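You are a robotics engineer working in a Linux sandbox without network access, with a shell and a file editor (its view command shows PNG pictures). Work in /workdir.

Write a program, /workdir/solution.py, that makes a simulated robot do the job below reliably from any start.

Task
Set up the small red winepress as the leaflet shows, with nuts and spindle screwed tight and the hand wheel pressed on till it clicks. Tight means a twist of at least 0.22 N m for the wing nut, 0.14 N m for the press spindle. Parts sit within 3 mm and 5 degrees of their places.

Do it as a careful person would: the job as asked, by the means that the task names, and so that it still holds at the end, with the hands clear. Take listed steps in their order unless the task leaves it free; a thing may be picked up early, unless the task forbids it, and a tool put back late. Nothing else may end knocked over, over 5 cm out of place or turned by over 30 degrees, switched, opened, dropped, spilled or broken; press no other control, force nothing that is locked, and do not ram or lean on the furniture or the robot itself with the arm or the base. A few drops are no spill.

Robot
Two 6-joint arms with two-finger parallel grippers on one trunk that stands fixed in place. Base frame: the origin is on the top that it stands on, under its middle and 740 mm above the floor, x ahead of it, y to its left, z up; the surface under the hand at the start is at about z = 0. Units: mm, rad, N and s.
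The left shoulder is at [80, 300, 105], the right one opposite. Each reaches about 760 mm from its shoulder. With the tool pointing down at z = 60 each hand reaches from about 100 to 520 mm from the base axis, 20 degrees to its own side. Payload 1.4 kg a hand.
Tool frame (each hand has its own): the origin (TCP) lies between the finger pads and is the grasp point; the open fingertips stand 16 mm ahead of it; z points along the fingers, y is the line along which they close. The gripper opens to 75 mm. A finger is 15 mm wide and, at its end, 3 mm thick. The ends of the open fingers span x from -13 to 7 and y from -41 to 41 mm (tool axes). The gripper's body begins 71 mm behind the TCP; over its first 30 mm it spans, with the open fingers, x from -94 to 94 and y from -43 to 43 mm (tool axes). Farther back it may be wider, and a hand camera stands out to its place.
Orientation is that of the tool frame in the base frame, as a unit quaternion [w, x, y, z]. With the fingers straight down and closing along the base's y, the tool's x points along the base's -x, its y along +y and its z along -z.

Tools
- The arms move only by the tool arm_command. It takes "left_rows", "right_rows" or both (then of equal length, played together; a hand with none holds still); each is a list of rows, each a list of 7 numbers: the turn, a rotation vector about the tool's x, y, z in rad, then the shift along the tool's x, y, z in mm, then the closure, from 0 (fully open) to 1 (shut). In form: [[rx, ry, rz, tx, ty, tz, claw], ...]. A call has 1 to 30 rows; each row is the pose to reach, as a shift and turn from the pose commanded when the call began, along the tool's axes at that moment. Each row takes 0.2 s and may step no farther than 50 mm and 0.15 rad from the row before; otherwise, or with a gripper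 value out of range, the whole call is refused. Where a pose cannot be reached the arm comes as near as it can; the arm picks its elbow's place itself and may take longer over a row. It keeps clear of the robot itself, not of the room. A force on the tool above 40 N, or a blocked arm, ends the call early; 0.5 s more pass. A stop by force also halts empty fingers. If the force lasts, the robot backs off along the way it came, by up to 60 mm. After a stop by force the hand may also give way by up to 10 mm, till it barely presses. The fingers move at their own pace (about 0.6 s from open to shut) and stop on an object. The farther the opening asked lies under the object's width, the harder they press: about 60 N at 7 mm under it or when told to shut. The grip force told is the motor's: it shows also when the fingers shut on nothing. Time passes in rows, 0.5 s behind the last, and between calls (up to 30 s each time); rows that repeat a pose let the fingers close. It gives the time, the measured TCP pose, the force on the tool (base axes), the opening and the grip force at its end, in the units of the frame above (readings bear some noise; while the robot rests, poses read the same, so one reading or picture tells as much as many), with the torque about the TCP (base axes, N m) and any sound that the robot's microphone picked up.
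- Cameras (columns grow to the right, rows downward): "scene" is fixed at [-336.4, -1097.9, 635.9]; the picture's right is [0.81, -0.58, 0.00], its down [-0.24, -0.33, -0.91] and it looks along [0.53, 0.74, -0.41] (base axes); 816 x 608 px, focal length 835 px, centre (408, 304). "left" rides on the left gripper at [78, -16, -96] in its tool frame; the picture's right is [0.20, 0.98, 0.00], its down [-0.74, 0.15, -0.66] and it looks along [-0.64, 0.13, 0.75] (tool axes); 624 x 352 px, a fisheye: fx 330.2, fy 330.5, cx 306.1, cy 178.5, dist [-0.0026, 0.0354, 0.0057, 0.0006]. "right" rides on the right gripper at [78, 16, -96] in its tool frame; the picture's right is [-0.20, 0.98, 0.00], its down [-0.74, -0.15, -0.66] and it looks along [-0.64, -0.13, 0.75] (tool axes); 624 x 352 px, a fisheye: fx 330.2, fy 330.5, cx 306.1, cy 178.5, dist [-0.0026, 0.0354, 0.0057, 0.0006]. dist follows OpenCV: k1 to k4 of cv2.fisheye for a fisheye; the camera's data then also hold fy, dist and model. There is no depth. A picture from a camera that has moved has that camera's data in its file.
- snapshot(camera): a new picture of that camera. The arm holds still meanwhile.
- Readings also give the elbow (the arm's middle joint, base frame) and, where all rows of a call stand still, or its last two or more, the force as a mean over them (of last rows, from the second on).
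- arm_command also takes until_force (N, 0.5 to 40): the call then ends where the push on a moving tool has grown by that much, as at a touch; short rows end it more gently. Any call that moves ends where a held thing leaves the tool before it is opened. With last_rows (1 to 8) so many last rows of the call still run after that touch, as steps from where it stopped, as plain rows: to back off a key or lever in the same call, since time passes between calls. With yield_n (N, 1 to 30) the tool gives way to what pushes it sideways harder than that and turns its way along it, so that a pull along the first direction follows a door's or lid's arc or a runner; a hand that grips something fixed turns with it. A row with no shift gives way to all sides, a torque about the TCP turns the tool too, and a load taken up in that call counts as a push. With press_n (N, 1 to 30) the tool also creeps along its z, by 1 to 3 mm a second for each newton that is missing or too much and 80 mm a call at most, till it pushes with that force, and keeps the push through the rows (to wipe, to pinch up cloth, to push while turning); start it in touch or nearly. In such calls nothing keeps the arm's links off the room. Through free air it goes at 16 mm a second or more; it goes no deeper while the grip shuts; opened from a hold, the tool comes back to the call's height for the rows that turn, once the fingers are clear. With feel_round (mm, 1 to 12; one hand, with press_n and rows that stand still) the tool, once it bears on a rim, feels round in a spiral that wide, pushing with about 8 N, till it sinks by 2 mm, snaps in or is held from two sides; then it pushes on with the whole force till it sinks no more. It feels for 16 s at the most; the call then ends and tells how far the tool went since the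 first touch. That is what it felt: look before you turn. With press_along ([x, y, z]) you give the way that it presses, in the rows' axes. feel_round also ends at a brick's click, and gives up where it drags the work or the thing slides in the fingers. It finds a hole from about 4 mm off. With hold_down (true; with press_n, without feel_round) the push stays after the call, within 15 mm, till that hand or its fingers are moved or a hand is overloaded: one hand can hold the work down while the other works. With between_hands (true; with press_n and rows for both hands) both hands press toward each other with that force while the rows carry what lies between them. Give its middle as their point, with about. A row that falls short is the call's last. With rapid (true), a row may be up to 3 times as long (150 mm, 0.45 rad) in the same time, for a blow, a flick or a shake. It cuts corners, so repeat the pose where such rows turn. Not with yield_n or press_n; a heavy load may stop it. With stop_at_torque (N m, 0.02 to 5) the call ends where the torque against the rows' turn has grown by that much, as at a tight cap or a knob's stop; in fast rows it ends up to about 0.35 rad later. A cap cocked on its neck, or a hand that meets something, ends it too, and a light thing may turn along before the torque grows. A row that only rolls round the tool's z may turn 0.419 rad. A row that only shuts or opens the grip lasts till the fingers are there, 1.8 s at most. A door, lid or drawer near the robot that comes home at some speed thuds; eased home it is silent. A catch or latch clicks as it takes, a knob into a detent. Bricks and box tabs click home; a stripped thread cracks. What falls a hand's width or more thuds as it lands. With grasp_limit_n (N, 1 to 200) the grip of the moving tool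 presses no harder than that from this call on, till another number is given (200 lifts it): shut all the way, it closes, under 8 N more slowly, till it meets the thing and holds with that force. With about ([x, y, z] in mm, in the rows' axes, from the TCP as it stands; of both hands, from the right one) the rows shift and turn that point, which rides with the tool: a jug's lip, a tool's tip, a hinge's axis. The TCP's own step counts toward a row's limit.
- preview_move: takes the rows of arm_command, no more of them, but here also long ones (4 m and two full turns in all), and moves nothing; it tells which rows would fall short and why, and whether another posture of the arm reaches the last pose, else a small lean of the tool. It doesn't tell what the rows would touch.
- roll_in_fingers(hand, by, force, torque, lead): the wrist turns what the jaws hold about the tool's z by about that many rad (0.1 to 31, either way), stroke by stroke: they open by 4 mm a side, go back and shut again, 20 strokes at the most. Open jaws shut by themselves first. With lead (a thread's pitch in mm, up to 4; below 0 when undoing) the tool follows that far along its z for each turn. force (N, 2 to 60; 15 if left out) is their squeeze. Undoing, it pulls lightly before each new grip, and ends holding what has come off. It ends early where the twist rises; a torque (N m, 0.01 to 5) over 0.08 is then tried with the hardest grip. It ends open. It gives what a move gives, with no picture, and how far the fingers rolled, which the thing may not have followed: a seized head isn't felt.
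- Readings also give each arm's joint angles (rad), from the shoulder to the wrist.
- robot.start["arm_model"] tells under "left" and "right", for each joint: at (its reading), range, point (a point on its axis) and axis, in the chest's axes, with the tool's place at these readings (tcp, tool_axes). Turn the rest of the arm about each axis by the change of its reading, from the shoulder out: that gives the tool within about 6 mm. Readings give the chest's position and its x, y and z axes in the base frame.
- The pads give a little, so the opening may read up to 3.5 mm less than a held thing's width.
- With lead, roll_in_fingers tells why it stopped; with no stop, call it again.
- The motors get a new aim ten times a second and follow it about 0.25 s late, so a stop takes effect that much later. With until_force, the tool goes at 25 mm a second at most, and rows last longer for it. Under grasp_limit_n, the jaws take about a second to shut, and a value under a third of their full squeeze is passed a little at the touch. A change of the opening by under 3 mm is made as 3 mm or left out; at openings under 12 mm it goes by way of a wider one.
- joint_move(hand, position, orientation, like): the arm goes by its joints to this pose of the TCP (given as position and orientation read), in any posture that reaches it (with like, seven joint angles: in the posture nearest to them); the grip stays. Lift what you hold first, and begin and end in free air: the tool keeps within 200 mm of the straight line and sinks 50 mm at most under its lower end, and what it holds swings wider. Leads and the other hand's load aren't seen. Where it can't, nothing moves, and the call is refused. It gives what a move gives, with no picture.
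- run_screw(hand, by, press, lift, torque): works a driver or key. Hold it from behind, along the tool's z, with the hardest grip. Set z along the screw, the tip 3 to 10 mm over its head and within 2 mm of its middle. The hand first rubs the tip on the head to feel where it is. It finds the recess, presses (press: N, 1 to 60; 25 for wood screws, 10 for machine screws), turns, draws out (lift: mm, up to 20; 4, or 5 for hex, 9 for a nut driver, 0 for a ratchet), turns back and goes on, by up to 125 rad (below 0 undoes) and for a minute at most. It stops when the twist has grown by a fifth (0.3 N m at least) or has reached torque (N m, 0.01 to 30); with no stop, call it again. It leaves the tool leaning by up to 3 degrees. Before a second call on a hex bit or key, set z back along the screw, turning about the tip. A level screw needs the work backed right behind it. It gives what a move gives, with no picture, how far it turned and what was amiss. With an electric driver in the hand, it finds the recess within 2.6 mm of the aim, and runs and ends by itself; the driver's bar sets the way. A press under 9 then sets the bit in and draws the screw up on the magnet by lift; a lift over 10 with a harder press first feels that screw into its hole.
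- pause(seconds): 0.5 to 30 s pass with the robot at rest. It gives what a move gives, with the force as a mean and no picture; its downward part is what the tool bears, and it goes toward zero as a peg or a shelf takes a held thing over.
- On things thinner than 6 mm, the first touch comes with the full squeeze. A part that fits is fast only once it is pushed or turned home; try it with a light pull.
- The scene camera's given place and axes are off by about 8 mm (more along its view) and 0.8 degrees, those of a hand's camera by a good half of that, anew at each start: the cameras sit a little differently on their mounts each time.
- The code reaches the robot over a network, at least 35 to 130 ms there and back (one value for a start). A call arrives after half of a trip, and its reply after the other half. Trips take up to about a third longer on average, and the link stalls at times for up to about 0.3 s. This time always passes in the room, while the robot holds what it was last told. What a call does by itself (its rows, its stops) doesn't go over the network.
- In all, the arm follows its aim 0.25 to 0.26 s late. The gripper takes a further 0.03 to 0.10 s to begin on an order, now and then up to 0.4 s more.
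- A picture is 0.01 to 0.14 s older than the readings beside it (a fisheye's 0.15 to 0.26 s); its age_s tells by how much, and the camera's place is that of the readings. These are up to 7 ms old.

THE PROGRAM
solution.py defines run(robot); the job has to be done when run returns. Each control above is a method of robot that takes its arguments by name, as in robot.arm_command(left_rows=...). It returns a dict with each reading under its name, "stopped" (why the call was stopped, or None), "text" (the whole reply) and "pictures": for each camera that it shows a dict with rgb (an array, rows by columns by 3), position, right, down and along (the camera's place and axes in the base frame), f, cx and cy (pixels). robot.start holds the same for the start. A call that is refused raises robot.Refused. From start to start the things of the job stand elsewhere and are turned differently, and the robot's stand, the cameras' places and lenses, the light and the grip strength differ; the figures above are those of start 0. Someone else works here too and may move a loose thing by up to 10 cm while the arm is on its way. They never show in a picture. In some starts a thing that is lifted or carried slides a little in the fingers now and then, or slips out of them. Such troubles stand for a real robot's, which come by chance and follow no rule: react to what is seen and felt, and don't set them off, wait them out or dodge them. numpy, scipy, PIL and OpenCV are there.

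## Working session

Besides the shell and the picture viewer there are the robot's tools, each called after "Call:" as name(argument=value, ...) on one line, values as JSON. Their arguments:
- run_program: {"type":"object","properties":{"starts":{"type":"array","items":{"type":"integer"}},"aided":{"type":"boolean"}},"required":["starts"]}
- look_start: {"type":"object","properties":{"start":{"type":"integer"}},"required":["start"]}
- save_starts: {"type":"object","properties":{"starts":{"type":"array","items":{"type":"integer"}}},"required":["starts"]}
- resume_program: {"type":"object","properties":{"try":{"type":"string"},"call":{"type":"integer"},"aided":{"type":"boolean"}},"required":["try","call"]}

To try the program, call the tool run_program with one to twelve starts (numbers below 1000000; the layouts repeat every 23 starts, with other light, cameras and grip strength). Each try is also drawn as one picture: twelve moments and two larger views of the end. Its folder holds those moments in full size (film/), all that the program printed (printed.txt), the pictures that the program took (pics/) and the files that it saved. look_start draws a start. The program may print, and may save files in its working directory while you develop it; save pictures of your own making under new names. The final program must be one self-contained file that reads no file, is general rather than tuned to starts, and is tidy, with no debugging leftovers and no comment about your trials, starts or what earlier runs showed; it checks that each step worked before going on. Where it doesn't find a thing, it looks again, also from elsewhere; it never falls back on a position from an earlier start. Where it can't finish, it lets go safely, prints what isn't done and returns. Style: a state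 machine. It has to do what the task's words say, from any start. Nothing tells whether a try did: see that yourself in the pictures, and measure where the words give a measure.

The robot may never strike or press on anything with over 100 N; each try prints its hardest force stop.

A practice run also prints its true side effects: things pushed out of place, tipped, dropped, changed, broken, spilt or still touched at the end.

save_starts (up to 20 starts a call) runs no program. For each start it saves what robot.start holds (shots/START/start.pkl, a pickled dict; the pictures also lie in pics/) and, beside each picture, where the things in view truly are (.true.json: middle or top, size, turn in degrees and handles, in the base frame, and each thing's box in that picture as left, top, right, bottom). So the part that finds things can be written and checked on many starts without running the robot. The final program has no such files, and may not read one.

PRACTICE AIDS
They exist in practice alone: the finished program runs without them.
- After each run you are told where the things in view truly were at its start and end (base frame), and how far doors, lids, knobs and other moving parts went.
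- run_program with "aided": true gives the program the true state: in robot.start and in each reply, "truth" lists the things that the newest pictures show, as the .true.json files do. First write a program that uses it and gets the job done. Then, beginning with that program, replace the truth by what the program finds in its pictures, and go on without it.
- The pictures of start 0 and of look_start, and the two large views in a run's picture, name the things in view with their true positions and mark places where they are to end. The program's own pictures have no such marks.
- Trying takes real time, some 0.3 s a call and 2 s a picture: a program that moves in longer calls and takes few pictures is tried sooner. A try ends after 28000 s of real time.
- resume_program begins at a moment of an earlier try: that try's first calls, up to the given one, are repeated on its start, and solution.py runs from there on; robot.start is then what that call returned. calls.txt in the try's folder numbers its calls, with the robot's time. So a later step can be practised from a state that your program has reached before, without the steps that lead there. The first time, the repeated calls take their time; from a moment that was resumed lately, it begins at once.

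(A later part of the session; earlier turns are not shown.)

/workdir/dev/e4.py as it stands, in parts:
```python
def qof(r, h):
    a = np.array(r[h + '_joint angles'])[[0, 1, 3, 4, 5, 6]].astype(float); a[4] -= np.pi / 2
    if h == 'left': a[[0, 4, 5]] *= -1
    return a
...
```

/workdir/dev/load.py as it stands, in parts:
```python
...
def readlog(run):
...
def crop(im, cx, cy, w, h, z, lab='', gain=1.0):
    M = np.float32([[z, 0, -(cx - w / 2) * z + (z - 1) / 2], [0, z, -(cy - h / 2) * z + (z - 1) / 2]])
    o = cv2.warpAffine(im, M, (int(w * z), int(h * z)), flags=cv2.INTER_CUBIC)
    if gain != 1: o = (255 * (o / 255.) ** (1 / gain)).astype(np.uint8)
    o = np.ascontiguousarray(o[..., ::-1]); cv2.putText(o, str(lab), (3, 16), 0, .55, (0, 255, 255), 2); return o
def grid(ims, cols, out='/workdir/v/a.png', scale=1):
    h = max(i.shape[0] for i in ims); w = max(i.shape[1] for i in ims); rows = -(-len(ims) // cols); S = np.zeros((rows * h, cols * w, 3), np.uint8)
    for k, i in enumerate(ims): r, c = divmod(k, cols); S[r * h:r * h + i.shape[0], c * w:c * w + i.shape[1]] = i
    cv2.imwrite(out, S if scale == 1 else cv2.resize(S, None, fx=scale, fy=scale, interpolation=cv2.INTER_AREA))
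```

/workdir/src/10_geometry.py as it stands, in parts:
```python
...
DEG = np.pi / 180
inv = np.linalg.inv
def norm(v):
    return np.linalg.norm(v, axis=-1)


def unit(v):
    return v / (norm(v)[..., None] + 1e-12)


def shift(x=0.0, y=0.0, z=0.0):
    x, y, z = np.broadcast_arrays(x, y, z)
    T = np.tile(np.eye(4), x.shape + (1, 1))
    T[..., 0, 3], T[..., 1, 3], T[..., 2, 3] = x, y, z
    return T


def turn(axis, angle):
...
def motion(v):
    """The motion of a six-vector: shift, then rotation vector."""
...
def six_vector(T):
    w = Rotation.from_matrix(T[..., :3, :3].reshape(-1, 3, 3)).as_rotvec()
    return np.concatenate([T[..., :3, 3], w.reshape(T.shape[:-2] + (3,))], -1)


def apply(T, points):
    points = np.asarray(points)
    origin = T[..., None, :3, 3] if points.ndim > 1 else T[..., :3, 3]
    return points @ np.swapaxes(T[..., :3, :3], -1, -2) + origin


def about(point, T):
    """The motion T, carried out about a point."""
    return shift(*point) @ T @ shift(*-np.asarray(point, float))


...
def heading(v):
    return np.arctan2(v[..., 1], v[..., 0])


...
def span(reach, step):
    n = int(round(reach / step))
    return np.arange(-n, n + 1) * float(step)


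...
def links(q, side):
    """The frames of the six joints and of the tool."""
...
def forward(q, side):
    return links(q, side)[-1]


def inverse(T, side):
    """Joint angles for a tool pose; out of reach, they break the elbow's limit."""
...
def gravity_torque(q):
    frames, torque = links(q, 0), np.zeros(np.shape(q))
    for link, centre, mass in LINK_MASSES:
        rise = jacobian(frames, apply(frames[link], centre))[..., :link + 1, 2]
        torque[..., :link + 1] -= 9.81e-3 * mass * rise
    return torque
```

```bash
cd /workdir && python3 - <<'E'
import re
s=open('src/10_geometry.py').read()
s=s.replace('''def about(point, T):''','''def adjoint(T):
    """Carries a small motion (a six-vector) from T's frame into its parent's."""
    R = T[:3, :3]
    return np.block([[R, np.cross(T[:3, 3], R.T).T], [np.zeros((3, 3)), R]])


def about(point, T):''')
open('src/10_geometry.py','w').write(s)
E
cat > src/20_shapes.py <<'E'
# ---------------------------------------------------------------------------
# Shapes of the parts and of the gripper
# ---------------------------------------------------------------------------

def polygon(radius, z, corners, at=(0, 0)):
    """A level regular polygon. Up to eight corners, the radius is that of its flats."""
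    a = (np.arange(corners) + 0.5) * 2 * np.pi / corners
    r = radius / np.cos(np.pi / corners) if corners <= 8 else radius
    return np.c_[at[0] + r * np.cos(a), at[1] + r * np.sin(a), np.full(corners, float(z))]


def rectangle(a, b, z, at=(0, 0)):
    return np.array([(a, b, z), (-a, b, z), (-a, -b, z), (a, -b, z)], float) + [*at, 0]


class Shape:
    """A rigid body: triangles that hide things, edges that show, solids to keep clear of."""

    def __init__(self):
        self.triangles = np.zeros((0, 3, 3))
        self.ends = np.zeros((0, 2, 3))
        self.normals = np.zeros((0, 2, 3))
        self.sharp = np.zeros(0, bool)
        self.solids = []

    def add_edges(self, a, b, n1, n2, sharp):
        self.ends = np.r_[self.ends, np.stack([a, b], 1)]
        self.normals = np.r_[self.normals, np.stack([n1 + 0 * a, n2 + 0 * a], 1)]
        self.sharp = np.r_[self.sharp, sharp | np.zeros(len(a), bool)]

    def loft(self, rings, closed=False, T=np.eye(4), unseen=()):
        """Skins a stack of rings; the last joins the first if closed, else both get a lid."""
        rings = apply(T, np.array(rings, float))
        if closed:
            low, high = rings, np.roll(rings, -1, 0)
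        else:
            first, last = (0 * ring + ring.mean(0) for ring in rings[[0, -1]])
            low, high = np.r_[[first], rings], np.r_[rings, [last]]
        low_next, high_next = np.roll(low, -1, 1), np.roll(high, -1, 1)
        normals = unit(np.cross(high_next - low, high - low_next))
        faces = np.r_[np.stack([low, low_next, high_next], 2), np.stack([low, high_next, high], 2)]
        faces = faces.reshape(-1, 3, 3)
        areas = norm(np.cross(faces[:, 1] - faces[:, 0], faces[:, 2] - faces[:, 0]))
        self.triangles = np.r_[self.triangles, faces[areas > 1e-6]]
        for k, ring in enumerate(rings):
            n1, n2 = normals[[k - 1, k] if closed else [k, k + 1]]
            if k not in unseen:
                self.add_edges(ring, np.roll(ring, -1, 0), n1, n2, (n1 * n2).sum(1) < 0.85)
        for a, b, n1 in zip(low, high, normals):
            n2 = np.roll(n1, 1, 0)
            if np.ptp(n1, axis=0).max() > 0.05:
                self.add_edges(a, b, n1, n2, (n1 * n2).sum(1) < 0.85)
        return self

    def lathe(self, profile, corners=24, at=(0, 0), closed=False, unseen=()):
        self.loft([polygon(r, z, corners, at) for r, z in profile], closed, unseen=unseen)
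        return self

    def box(self, a, b, z0, z1, at=(0, 0), T=np.eye(4)):
        self.loft([rectangle(a, b, z0, at), rectangle(a, b, z1, at)], T=T)
        return self.brick(a, b, z0, z1, at, T)

    def mark(self, ring, T=np.eye(4)):
        """A line on a face that looks up, such as the rim of a hole."""
        ring = apply(T, ring)
        self.add_edges(ring, np.roll(ring, -1, 0), T[:3, 2], T[:3, 2], True)
        return self

    def brick(self, a, b, z0, z1, at=(0, 0), T=np.eye(4)):
        self.solids.append((inv(T @ shift(*at, (z0 + z1) / 2)), np.array([a, b, (z1 - z0) / 2]), None))
        return self

    def tube(self, r0, r1, z0, z1, at=(0, 0)):
        r0 = r0 or -r1
        half = np.array([r1 - r0, z1 - z0]) / 2
        self.solids.append((inv(shift(*at, (z0 + z1) / 2)), half, (r0 + r1) / 2))
        return self

    def distance(self, points):
        """Signed distance of points, in the shape's frame, from its solids."""
        nearest = np.inf
        for into, half, radius in self.solids:
            p = points @ into[:3, :3].T + into[:3, 3]
            if radius is not None:
                p = np.stack([np.hypot(p[..., 0], p[..., 1]) - radius, p[..., 2]], -1)
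            out = np.abs(p) - half
            nearest = np.minimum(nearest, norm(np.maximum(out, 0)) + np.minimum(out.max(-1), 0))
        return nearest


POST_Y, SHOULDER_Z, STUD_TOP = 90.0, 167.0, 192.0
TRAY_FLOOR, PLATE_TOP, BOARD_TOP = 56.0, 60.0, 6.0
BEAKER_SPOT = (-90.0, -90.0)
SLOT_RADIUS, RING_HEIGHT, STAVE_LENGTH = 47.4, 22.0, 90.0
HOOP_SKIRT, YOKE_HEIGHT, PLUNGER_HEIGHT, PARCEL_HEIGHT = 13.0, 14.0, 66.0, 36.0
SHANK_LENGTH, HEX_TOP, PEG_TOP = 48.5, 64.6, 78.0
RACK_PLACES = [shift(x, y, 6.0) for x in (-64.5, -21.5, 21.5, 64.5) for y in (-29.25, 29.25)]


def make_press():
    press = Shape().lathe([(78, 52), (78, 66), (74, 66), (74, TRAY_FLOOR)], 48)
    press.lathe([(37.4, TRAY_FLOOR), (37.4, PLATE_TOP)], 8)
    press.tube(0, 78, 0, TRAY_FLOOR).tube(74, 78, 52, 66).box(15, 103, 33, 48)
    for y in (-POST_Y, POST_Y):
        press.lathe([(7.4, 48), (7.4, SHOULDER_Z), (4, SHOULDER_Z), (4, STUD_TOP)], 20, (0, y))
        press.tube(0, 7.4, 48, SHOULDER_Z, (0, y)).tube(0, 4, SHOULDER_Z, STUD_TOP, (0, y))
    press.box(15, 8.6, 51, 63, (93, 0), turn(2, -135 * DEG))
    press.box(96.6, 115.6, 0, BOARD_TOP, (-27, -8))
    for radius in (28.5, 30.5):
        press.mark(polygon(radius, BOARD_TOP, 32, BEAKER_SPOT))
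    return press


def make_ring():
    ring = Shape().lathe([(56.6, 0), (56.6, RING_HEIGHT), (38, RING_HEIGHT), (38, 0)], 8, closed=True)
    for k in range(8):
        ring.mark(rectangle(6.3, 13.3, RING_HEIGHT, (SLOT_RADIUS, 0)), turn(2, k * np.pi / 4))
    return ring.tube(39, 59, 0, RING_HEIGHT)


def make_hoop():
    profile = [(57.9, 0), (57.9, 17), (42.9, 17), (42.9, HOOP_SKIRT), (54.5, HOOP_SKIRT), (54.5, 0)]
    return Shape().lathe(profile, 8, closed=True, unseen=(3, 4, 5)).tube(44, 60, 0, 17)


def make_yoke():
    yoke = Shape().box(104.7, 13.9, 0, YOKE_HEIGHT).mark(polygon(7.9, YOKE_HEIGHT, 16))
    for x in (-POST_Y, POST_Y):
        yoke.mark(polygon(4.9, YOKE_HEIGHT, 16, (x, 0)))
    return yoke


def make_nut():
    nut = Shape().lathe([(8.3, 0), (8.3, 11.2), (4.2, 11.2), (4.2, 0)], 20, closed=True)
    wing = np.array([(7.3, 2.7), (18.4, 8.3), (18.4, 21.9), (12.7, 21.9), (7.3, 11.5)])
    for angle in (0, np.pi):
        faces = [np.c_[wing, np.full(5, side)] for side in (-1.7, 1.7)]
        nut.loft(faces, T=turn(2, angle) @ turn(0, np.pi / 2))
    return nut.tube(0, 8.3, 0, 11.2).brick(18.4, 1.7, 7, 21.9)


def make_spindle():
    spindle = Shape().lathe([(6.9, 0), (6.9, SHANK_LENGTH)], 20).tube(0, 6.9, 0, PEG_TOP)
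    spindle.lathe([(13, SHANK_LENGTH), (13, HEX_TOP)], 6).tube(0, 14, SHANK_LENGTH, HEX_TOP)
    return spindle.lathe([(4.9, HEX_TOP), (4.9, PEG_TOP)], 20)


def make_wheel():
    profile = [(28.7, 0), (28.7, 11), (23.5, 11), (23.5, 6), (10.5, 6), (10.5, 14), (5, 14), (5, 0)]
    return Shape().lathe(profile, 32, closed=True, unseen=(7,)).tube(0, 28.7, 0, 12)


SHAPES = {
    "press": make_press(),
    "ring": make_ring(),
    "hoop": make_hoop(),
    "yoke": make_yoke(),
    "nut": make_nut(),
    "spindle": make_spindle(),
    "wheel": make_wheel(),
    "stave": Shape().box(6, 13, 0, STAVE_LENGTH),
    "beaker": Shape().lathe([(24.8, 0), (27.2, 40), (24, 40), (22, 4)], 32, unseen=(3,)).tube(23, 27, 0, 40),
    "parcel": Shape().lathe([(27.2, 0), (29.1, 8), (29.1, 28.9), (25.2, PARCEL_HEIGHT)])
                     .tube(0, 29, 0, PARCEL_HEIGHT),
    "plunger": Shape().lathe([(36, 0), (36, 11.2), (13.7, 11.2), (13.7, PLUNGER_HEIGHT)], 32)
                      .tube(0, 36, 0, 11.2).tube(0, 13.7, 0, PLUNGER_HEIGHT),
    "block": Shape().box(26.8, 26.8, 0, 34).mark(polygon(8, 34, 16)),
    "rack": Shape().box(85.9, 54, 0, 25.7),
}

FINGER_SECTIONS = ((-71, -60, -8, 4.5, 25), (-60, -60, 7, 5, 25), (-51, -60, 6.5, 3.4, 24.4),
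                   (-10.5, -25, 6.5, 0.8, 7.5), (16, -5, 6.5, 0, 3))


def make_finger(side, grown=0.0):
    """Sections along the tool's z give the finger's back, front, inner and outer faces."""
    rings = np.array([[(front + grown, outer + grown, z), (max(0.6 * back, back) if z < 16 else back, outer + grown, z),
                       (back - grown, inner - grown, z), (front + grown, inner - grown, z)]
                      for z, back, front, inner, outer in FINGER_SECTIONS], float) * [1, side, 1]
    rings[-1, :, 2] += grown
    return Shape().loft(rings[:, ::side], unseen=(0,))


FINGERS = {side: make_finger(side) for side in (1, -1)}
THICK_FINGERS = {side: make_finger(side, 1.5) for side in (1, -1)}
GRIPPER_BODY = Shape().box(45, 70, -100, -62, (-36, 0))


def gripper_triangles(opening):
    fingers = [THICK_FINGERS[side].triangles + [0, side * opening / 2, 0] for side in (1, -1)]
    return np.concatenate([GRIPPER_BODY.triangles, *fingers])
E
cat > src/30_belief.py <<'E'
# ---------------------------------------------------------------------------
# What is known about the arms and the things: one Gaussian over a tree of frames
# ---------------------------------------------------------------------------

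class Unknown:
    """A pose or a list of numbers that the belief estimates."""

    def __init__(self, value, at):
        self.value, self.at = value, at


class Belief:
    def __init__(self):
        self.unknowns = []
        self.cov = np.zeros((0, 0))

    def add(self, value, spread):
        size = len(self.cov)
        self.unknowns.append(Unknown(value, slice(size, size + len(spread))))
        self.cov = np.pad(self.cov, (0, len(spread)))
        self.reset(self.unknowns[-1], value, spread)
        return self.unknowns[-1]

    def drop_after(self, count):
        del self.unknowns[count:]
        size = self.unknowns[-1].at.stop
        self.cov = self.cov[:size, :size]

    def reset(self, unknown, value, spread):
        unknown.value = value
        self.cov[unknown.at] = self.cov[:, unknown.at] = 0
        self.loosen(unknown, spread)

    def loosen(self, unknown, spread):
        self.cov[unknown.at, unknown.at] += np.diag(np.square(spread, dtype=float))

    def fade(self, unknown, kept, spread):
        """Lets a list of numbers drift back toward zero with the given spread."""
        unknown.value = unknown.value * kept
        self.cov[unknown.at] *= kept
        self.cov[:, unknown.at] *= kept
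        self.loosen(unknown, np.sqrt(1 - kept ** 2) * spread)

    def save(self):
        return [unknown.value for unknown in self.unknowns], self.cov.copy()

    def restore(self, saved):
        for unknown, value in zip(self.unknowns, saved[0]):
            unknown.value = value
        self.cov = saved[1].copy()

    def update(self, rounds):
        """Iterated Kalman update. Each round lists (Jacobian, information, gradient) terms."""
        before, size = self.save()[0], len(self.cov)
        change, cov = np.zeros(size), self.cov
        for terms in rounds:
            information, gradient = np.zeros((size, size)), np.zeros(size)
            for G, H, g in terms:
                used = np.flatnonzero(G.any(0))
                information[np.ix_(used, used)] += G[:, used].T @ H @ G[:, used]
                gradient += g @ G
            cov = np.linalg.solve(np.eye(size) + self.cov @ information, self.cov)
            change = cov @ (gradient + information @ change)
            for unknown, value in zip(self.unknowns, before):
                step = change[unknown.at]
                unknown.value = value + step if value.ndim == 1 else value @ motion(step)
        self.cov = (cov + cov.T) / 2


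class Frame:
    """A frame whose pose in its parent frame is estimated."""

    def __init__(self, belief, parent, local):
        self.belief, self.parent, self.local = belief, parent, local

    @property
    def pose(self):
        return self.parent.pose @ self.local.value if self.parent else self.local.value

    def jacobian(self):
        """How the frame moves in the world with each number of the belief."""
        G = self.parent.jacobian() if self.parent else np.zeros((6, len(self.belief.cov)))
        G[:, self.local.at] += adjoint(self.pose)
        return G

    def relative(self, other):
        """This frame as the other sees it, and the Jacobian of that in its own axes."""
        pose = self.pose
        return inv(other.pose) @ pose, adjoint(inv(pose)) @ (self.jacobian() - other.jacobian())


class Tool(Frame):
    """The true tool frame: joint readings plus their offsets, flex under gravity and slack."""

    def __init__(self, base, side, errors, slack, q):
        super().__init__(base.belief, base, None)
        self.side, self.errors, self.slack, self.q = side, errors, slack, q

    def joint_error(self, q):
        offset, flex = self.errors.value.reshape(2, 6)
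        return offset + flex * gravity_torque(q) + self.slack.value

    def pose_at(self, q):
        return self.parent.pose @ forward(q + self.joint_error(q), self.side)

    def joints_for(self, pose):
        """The joint readings at which the tool truly has this pose."""
        true = inverse(inv(self.parent.pose) @ pose, self.side)
        return true - self.joint_error(true - self.joint_error(true))

    @property
    def pose(self):
        return self.pose_at(self.q)

    def jacobian(self):
        frames = self.parent.pose @ np.array(links(self.q + self.joint_error(self.q), self.side))
        columns = jacobian(frames, np.zeros(3)).T
        G = self.parent.jacobian()
        G[:, self.errors.at] = np.c_[columns, columns * gravity_torque(self.q)]
        G[:, self.slack.at] = columns
        return G
E
cat > src/40_vision.py <<'E'
# ---------------------------------------------------------------------------
# Pictures: projection, edges and features
# ---------------------------------------------------------------------------

NUDGE = np.array([0.05] * 3 + [2e-4] * 3)
NUDGES = motion(np.diag(NUDGE))
OPPONENT_COLOURS = np.float32([[0.33, 0.8, 0.3], [0.33, -0.8, 0.3], [0.33, 0, -0.6]])


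def hidden(points, triangles, slack=1.0):
    """Which points lie behind a triangle, as seen from the origin."""
    if not len(triangles) or not len(points):
        return np.zeros(len(points), bool)
    sides = np.cross(triangles, np.roll(triangles, -1, 1))
    volume = (sides[:, 0] * triangles[:, 2]).sum(1)
    sides, volume = np.float32(sides[volume < 0]), np.float32(volume[volume < 0])
    rays = np.float32(points * (1 - slack / norm(points))[:, None])
    a, b, c = (rays @ sides[:, k].T for k in range(3))
    return ((np.maximum(np.maximum(a, b), c) <= 0) & (a + b + c < volume)).any(1)


def sample(image, uv, how=cv2.INTER_LINEAR):
    return cv2.remap(image, np.float32(uv), None, how, borderMode=cv2.BORDER_REPLICATE)


def colour_gradients(rgb):
    """The gradients of three opponent colours, and how large noise makes them."""
    colours = cv2.GaussianBlur(np.float32(rgb), (0, 0), 0.6) @ OPPONENT_COLOURS
    gx, gy = cv2.Sobel(colours, -1, 1, 0) / 8, cv2.Sobel(colours, -1, 0, 1) / 8
    return gx, gy, 0.7 + 0.012 * cv2.blur(colours[..., 0], (9, 9))


def edge_maps(gx, gy, noise):
    """For eight directions of the normal: how surely an edge runs through each pixel."""
    xx, xy, yy = (np.einsum("ijk,ijk->ij", a, b) / noise ** 2 for a, b in ((gx, gx), (gx, gy), (gy, gy)))
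    maps = []
    for angle in np.arange(8) * np.pi / 8:
        c, s = float(np.cos(angle)), float(np.sin(angle))
        across = np.abs(c * c * xx + 2 * c * s * xy + s * s * yy)
        edge = np.maximum(0, np.sqrt(across) - 2 * np.sqrt(np.abs(xx + yy - across))) ** 2
        maps.append(edge / (edge + 6))
    return maps


def normal_index(tangent):
    return np.rint(heading(tangent) * 8 / np.pi + 4).astype(int) % 8


class Picture:
    """A picture of a hand's fisheye camera. `eye` is the camera's frame."""

    def __init__(self, data, eye, opening):
        self.rgb, self.eye, self.opening = data["rgb"], eye, opening
        self.focal = np.array([data["f"], data["fy"]])
        self.centre = np.array([data["cx"], data["cy"]])
        self.lens = np.r_[np.asarray(data["dist"], float)[::-1], 1]
        self.size = np.array(self.rgb.shape[1::-1])
        self.gripper = apply(inv(eye.local.value), gripper_triangles(opening))
        self.gx, self.gy, self.noise = colour_gradients(self.rgb)

    def project(self, points):
        r = np.hypot(points[..., 0], points[..., 1]) + 1e-9
        angle = np.arctan2(r, points[..., 2])
        scale = angle * np.polyval(self.lens, angle ** 2) / r
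        return points[..., :2] * scale[..., None] * self.focal + self.centre

    def rays(self, uv):
        xy = (uv - self.centre) / self.focal
        angle = r = norm(xy)[..., None] + 1e-9
        for _ in range(8):
            angle = r / np.polyval(self.lens, angle ** 2)
        return np.concatenate([xy / r * np.sin(angle), np.cos(angle)], -1)

    def inside(self, uv, border=3):
        return ((uv > border) & (uv < self.size - 1 - border)).all(-1)

    def open_pixels(self):
        """An image that is 0 where the gripper is in the way and 1 elsewhere."""
        mask = np.ones(self.rgb.shape[:2], np.float32)
        corners = self.gripper[(self.gripper[..., 2] > 1).all(1)]
        along = np.linspace(0, 1, 6)[:, None]
        rims = corners[:, :, None] * (1 - along) + np.roll(corners, -1, 1)[:, :, None] * along
        for rim in self.project(rims).reshape(len(corners), -1, 2):
            cv2.fillPoly(mask, [np.int32(np.rint(rim))], 0)
        return cv2.erode(mask, np.ones((7, 7)), borderValue=0)

    def features(self):
        """Rays and descriptors of SIFT features off the gripper."""
        grey = cv2.createCLAHE(2.0, (6, 4)).apply(cv2.cvtColor(self.rgb, cv2.COLOR_RGB2GRAY))
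        sift = cv2.SIFT_create(1500, contrastThreshold=0.015)
        points, descriptors = sift.detectAndCompute(grey, np.uint8(self.open_pixels()))
        if len(points) < 2:
            return np.zeros((0, 3)), np.zeros((0, 128))
        uv = np.array([point.pt for point in points]) - 0.25
        return self.rays(uv), np.sqrt(descriptors / descriptors.sum(1, keepdims=True))


def outline(shape, T, step):
    """Points and tangents on the edges that show from the origin, `step` radians apart."""
    facing = (shape.normals * (inv(T)[:3, 3] - shape.ends[:, :1])).sum(2) > 0
    ends = shape.ends[(facing[:, 0] != facing[:, 1]) | (shape.sharp & facing[:, 0])]
    seen = apply(T, ends)
    lengths = norm(unit(seen[:, 0]) - unit(seen[:, 1])) / step
    total = np.r_[0, np.cumsum(lengths)]
    at = np.arange(0.5, total[-1])
    edge = np.searchsorted(total, at) - 1
    tangents = ends[edge, 1] - ends[edge, 0]
    points = ends[edge, 0] + ((at - total[edge]) / lengths[edge])[:, None] * tangents
    shown = ~hidden(apply(T, points), apply(T, shape.triangles))
    return points[shown], unit(tangents[shown])


class Edges:
    """The outline of a shape in a picture, with the picture's edges near each of its points."""

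    def __init__(self, picture, shape, T, screens, reach):
        self.picture = picture
        points, tangents = outline(shape, T, 4 / picture.focal[0])
        seen = apply(T, points)
        shown = picture.inside(picture.project(seen))
        for triangles in screens:
            shown[shown] = ~hidden(seen[shown], triangles)
        self.points, self.tangents = points[shown], tangents[shown]
        self.count = len(self.points)
        self.share = self.count / max(len(points), 1)
        if self.count:
            self.uv = picture.project(seen[shown])
            along = unit(picture.project(apply(T, self.points + 0.1 * self.tangents)) - self.uv)
            self.across = along[:, ::-1] * [1, -1]
            self.collect(along, reach)

    def collect(self, along, reach):
        """Keeps the four strongest edges on the normal of each point."""
        picture, steps = self.picture, span(reach, 0.5)
        lines = self.uv[:, None] + steps[:, None] * self.across[:, None]
        gx, gy = (sum(sample(g, lines + k * along[:, None], cv2.INTER_CUBIC) for k in (-1, 0, 1)) / 3
                  for g in (picture.gx, picture.gy))
        slope, skew = (norm(gx * d[:, :1, None] + gy * d[:, 1:, None]) for d in (self.across, along))
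        strength = np.maximum(0, slope - 1.5 * skew) / sample(picture.noise, lines)
        a, b, c = slope[:, :-2], slope[:, 1:-1], slope[:, 2:]
        strength = strength[:, 1:-1] * ((b >= a) & (b > c))
        places = steps[1:-1] + 0.25 * (a - c) / np.minimum(a - 2 * b + c, -1e-6)
        best = np.argsort(-strength, 1)[:, :4]
        strength = np.take_along_axis(strength, best, 1)
        self.found = np.take_along_axis(places, best, 1).clip(-reach, reach)
        self.trust = strength ** 2 / (strength ** 2 + 4) * np.sqrt(strength / (strength[:, :1] + 1e-6))

    def offsets(self, T):
        return ((self.picture.project(apply(T, self.points)) - self.uv) * self.across).sum(-1)

    def agreement(self, T, blur):
        """For each point, how well an edge of the picture lies on it."""
        misses = self.found - self.offsets(T)[..., None]
        return (self.trust * np.exp(-0.5 * (misses / blur) ** 2)).max(-1)

    def pull(self, T, blur):
        """Information and gradient for a small motion of the shape in its own axes."""
        offsets = self.offsets(T)
        misses = self.found - offsets[:, None]
        shares = self.trust * np.exp(-0.5 * (misses / blur) ** 2)
        total = shares.sum(1)
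        miss = (shares * misses).sum(1) / (total + 1e-9)
        J = (self.offsets(T @ NUDGES) - offsets) / NUDGE[:, None]
        weighted = J * total / (total + 0.15) / blur ** 2
        damping = np.eye(6) + weighted @ J.T @ self.common_error(T)
        return np.linalg.solve(damping, weighted @ J.T), np.linalg.solve(damping, weighted @ miss)

    def common_error(self, T):
        """The covariance of errors that all points share, which their number doesn't lessen."""
        middle = self.points.mean(0)
        sight = middle - inv(T)[:3, 3]
        sideways = 0.2 * norm(sight) / self.picture.focal[0]
        turning = sideways / (norm(self.points - middle).mean() + 1)
        cov = np.diag([sideways ** 2] * 3 + [turning ** 2] * 3)
        cov[:3, :3] += np.outer(sight, sight) * turning ** 2
        carry = adjoint(shift(*middle))
        return carry @ cov @ carry.T


class Overlap:
    """Features that two pictures share."""

    def __init__(self, first, second, features):
        self.eyes = first.eye, second.eye
        (rays_a, a), (rays_b, b) = features[first], features[second]
        self.rays = np.zeros((2, 0, 3))
        if len(a) and len(b):
            likeness = a @ b.T
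            match, top = likeness.argmax(1), np.partition(likeness, -2, 1)[:, -2:]
            mutual = likeness.argmax(0)[match] == np.arange(len(a))
            good = mutual & (1 - top[:, 1] < 0.6 * (1 - top[:, 0])) & (top[:, 1] > 0.85)
            self.rays = np.stack([rays_a[good], rays_b[match[good]]])

    def geometry(self, A, B):
        """Per feature: the pixels by which its rays miss each other and the table, and their crossing."""
        a, b = (rays @ np.swapaxes(T[..., :3, :3], -1, -2) for rays, T in zip(self.rays, (A, B)))
        start = A[..., None, :3, 3]
        baseline = B[..., None, :3, 3] - start
        ta, tb, ab = np.cross(baseline, a), np.cross(baseline, b), np.cross(a, b)
        miss = 330 * (ta * b).sum(-1) / np.sqrt((ta * ta + tb * tb).sum(-1) + 1e-9)
        depth = (tb * ab).sum(-1) / ((ab * ab).sum(-1) + 1e-12)
        points = start + depth[..., None] * a
        sharpness = 233 * norm(ab) / (np.abs(depth) + 1)
        return miss, points[..., 2] * sharpness, points, np.where(depth > 100, sharpness, 0)

    def term(self, blur, on_table):
        A, B = (eye.pose for eye in self.eyes)
        miss, height, _, sharpness = self.geometry(A, B)
        moved = [self.geometry(NUDGES @ A, B), self.geometry(A, NUDGES @ B)]
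        weight = (sharpness > 0) / (1 + (miss / blur) ** 2 / 2) ** 2 / blur ** 2
        H, g = np.zeros((12, 12)), np.zeros(12)
        for k, error in enumerate((miss, height)[:1 + on_table]):
            J = np.concatenate([(m[k] - error) / NUDGE[:, None] for m in moved])
            weight = weight / (1 + k * (error / blur) ** 2 / 2) ** 2
            H, g = H + (J * weight) @ J.T, g - (J * weight) @ error
        return np.concatenate([eye.jacobian() for eye in self.eyes]), H, g

    def points(self):
        miss, _, points, sharpness = self.geometry(*(eye.pose for eye in self.eyes))
        return points[(np.abs(miss) < 0.8) & (sharpness > 0.1)]
E
cat > dev/t10.py <<'E'
exec(open('/workdir/dev/load.py').read());exec(open('/workdir/dev/e4.py').read())
MOUNT={1:motion([78,-16,-96,-0.599,-0.488,1.304]),-1:motion([78,16,-96,-0.516,-0.633,1.690])}
SLACK=np.array([.12,.12,.15,.2,.2,.2])*DEG
def load(run):
    B=Belief();arms={}
    for side in(1,-1):
        base=Frame(B,None,B.add(np.eye(4),[8,8,8,.03,.03,.03]))
        arms[side]=(base,B.add(np.r_[np.zeros(6),0,.001,.001,.008,.013,.013],[.03]*6+[1e-4,.001,.001,.005,.006,.006]),B.add(MOUNT[side],[2.5]*3+[.006]*3))
    pics=[];truth={}
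    for n,k,r in readlog(run):
        if 'left_position' in r: last=r
        for t in r.get('truth') or []: truth[(t['name'],*t['centre'][:2])]=t
        if n=='snapshot':
            h=k['camera'];side=1 if h=='left' else -1;base,err,mount=arms[side]
            tool=Tool(base,side,err,B.add(np.zeros(6),SLACK),qof(last,h));pics.append(Picture(r['pictures'][h],Frame(B,tool,mount),last[h+'_opening']))
    return B,arms,pics,truth
if __name__=='__main__':
  ims=[]
  for run in sys.argv[1:]:
    t0=time.time();B,arms,pics,truth=load(run);F={p:p.features() for p in pics};print('feat',[len(f[0]) for f in F.values()],time.time()-t0)
    ov=[Overlap(a,b,F) for a,b in itertools.combinations(pics,2)];ov=[o for o in ov if o.rays.shape[1]>=8];print(len(ov),sum(o.rays.shape[1] for o in ov),time.time()-t0)
    B.update([o.term(b,False) for o in ov] for b in (30,20,12,8,5,3,2,1,.7,.7));print(time.time()-t0)
    P=np.concatenate([o.points() for o in ov]);print(len(P))
    for s,(base,err,mount) in arms.items(): print(six_vector(base.pose)*[1,1,1,57,57,57],err.value[:6]/DEG,err.value[6:]*1000,six_vector(inv(MOUNT[s])@mount.value)*[1,1,1,57,57,57])
    print(np.std([p.eye.parent.slack.value for p in pics],0)/DEG)
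    P=P[(P[:,0]>0)&(P[:,0]<800)&(abs(P[:,1])<850)];T=P[abs(P[:,2])<40];c=np.zeros(3);A=np.c_[T[:,:2],np.ones(len(T))]
    for b in(20,10,5,3,2,1,1,1): w=1/(1+((A@c-T[:,2])/b)**2)**2;c=np.linalg.solve((A.T*w)@A,(A.T*w)@T[:,2])
    z=P[:,2]-np.c_[P[:,:2],np.ones(len(P))]@c;print(c*[57,57,1],np.histogram(z,np.arange(-5.5,12))[0])
    im=np.zeros((400,850,3),np.uint8)
    for p,h in zip(P,z): cv2.circle(im,(int(425-p[1]/2),int(400-p[0]/2)),1,(255,0,255) if h<-8 else (255,80,0) if h<-1.2 else (0,200,0) if h<1.2 else (0,255,255) if h<4 else (0,0,255) if h<100 else (255,255,255),-1)
    ims.append(im)
  grid(ims,1)
E
python3 dev/t10.py 007_start0 007_start2 007_start6
```

```text
feat [1277, 1248, 1265, 1258, 1183, 1266, 1202, 1232, 1197, 1169, 1201, 1256, 1163, 1283, 1159, 1216, 1279, 1318, 1305, 1247] 1.5487830638885498
175 9166 2.784630298614502
8.15756893157959
2833
[ 1.02  3.34 -1.93  0.11 -0.43  0.24] [ 0.33  0.33  0.37  0.78  1.7  -1.32] [ 0.    0.73  0.97  6.18 16.19 12.59] [ 5.06 -0.73  1.78 -0.21 -0.16 -0.48]
[-0.79 -3.49  2.03  0.14  0.35 -0.04] [ 0.32 -0.17  0.32  0.6   0.06  3.13] [ 0.    0.65  1.02  6.47 11.92 12.62] [-0.96  0.31 -0.6   0.24 -0.06  0.16]
[0.08 0.04 0.05 0.06 0.07 0.1 ]
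[ 1.43  0.27 -2.95] [22 11 24 32 32 61 40 36 28 24 14 25 21 33 23 39 10]
feat [1283, 1280, 1276, 1234, 1171, 1315, 1299, 1219, 1214, 1210, 1230, 1294, 1263, 1204, 1152, 1281, 1351, 1313, 1246, 1306] 1.620638370513916
182 9328 2.9993858337402344
8.819780349731445
3381
[ 1.71  3.63  0.5  -0.02 -0.18  0.09] [ 0.33 -0.17  0.96 -2.    2.02 -6.58] [ 0.    0.81  1.08  7.34 14.59 12.5 ] [ 1.48 -1.44 -2.9  -0.03  0.14 -0.29]
[-1.49 -3.63 -0.54  0.09  0.2  -0.  ] [ 0.53  0.37 -0.76 -0.66  1.68  0.76] [ 0.    0.55  0.89  6.86 12.81 12.85] [-1.26 -0.57  0.13  0.23  0.12  0.21]
[0.08 0.03 0.04 0.05 0.09 0.12]
[ 1.79 -0.01 -7.63] [15 27 32 29 31 36 26 22 33 24 16 31 43 41 26 15 18]
feat [1158, 1186, 1164, 1141, 1188, 1219, 1129, 1182, 1102, 1133, 1217, 1268, 1201, 1264, 1197, 1275, 1284, 1342, 1324, 1310] 1.4759447574615479
166 8181 2.6140918731689453
7.852719306945801
2854
[-1.79 -0.22 -0.12  0.    0.03 -0.07] [-0.49  0.33 -1.63  0.14  0.21  0.27] [ 0.    0.62  0.79  6.78 14.02 12.83] [ 3.19  4.39 -7.15 -0.33  0.2   0.03]
[ 2.   -0.    0.33  0.17 -0.08  0.  ] [-0.48 -0.16 -0.1   1.23  0.16  1.05] [ 0.    0.92  0.9   7.   14.13 12.79] [-4.63  4.88 -6.47 -0.28 -0.02  0.28]
[0.09 0.04 0.04 0.06 0.09 0.09]
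[0.77 0.69 5.22] [28 24 24 28 59 55 54 49 45 32 21 24 18 21 16 16 19]
```

View /workdir/v/a.png

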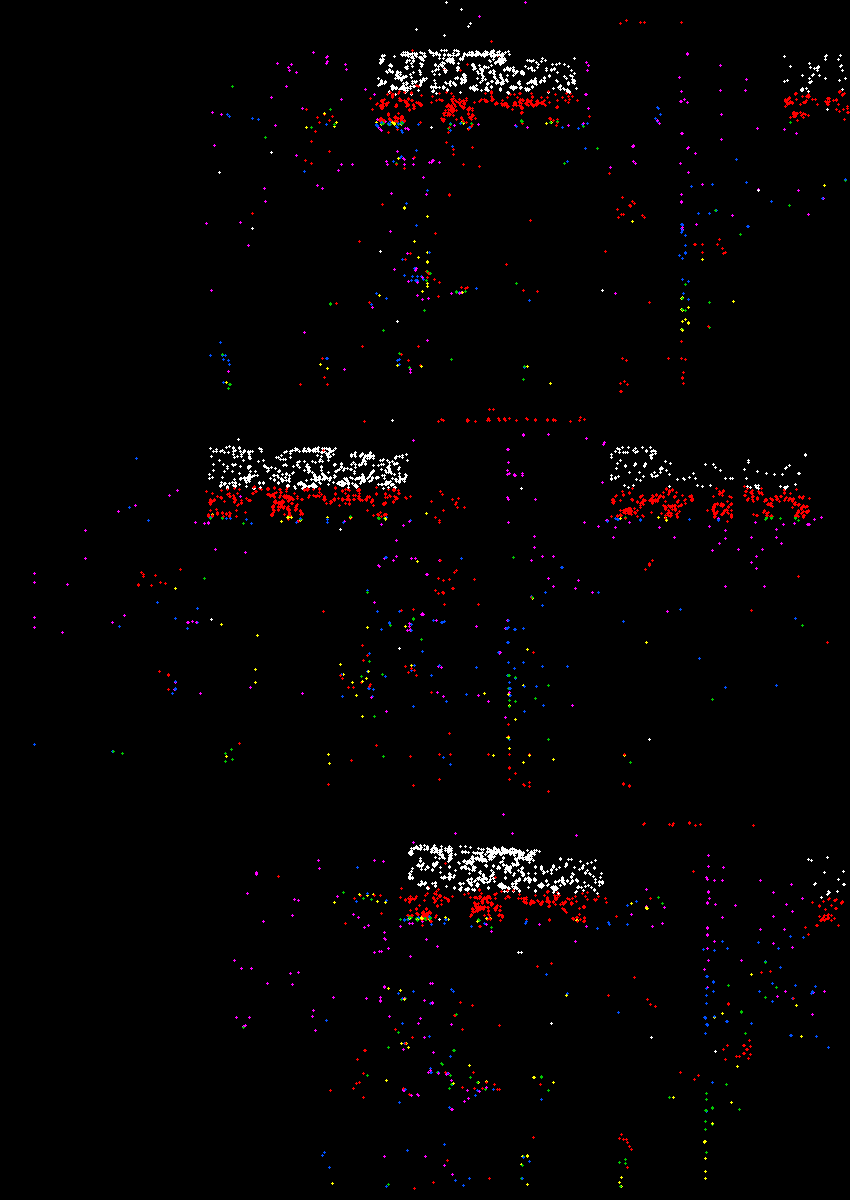

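```bash
cd /workdir && python3 - <<'E'
exec(open('/workdir/dev/load.py').read())
P=[r['pictures'][k['camera']]['rgb'] for n,k,r in readlog('007_start6') if n=='snapshot']
grid([crop(p,312,176,624,352,1,i) for i,p in enumerate(P)],4,scale=0.72)
E
```

```text
(no output)
```

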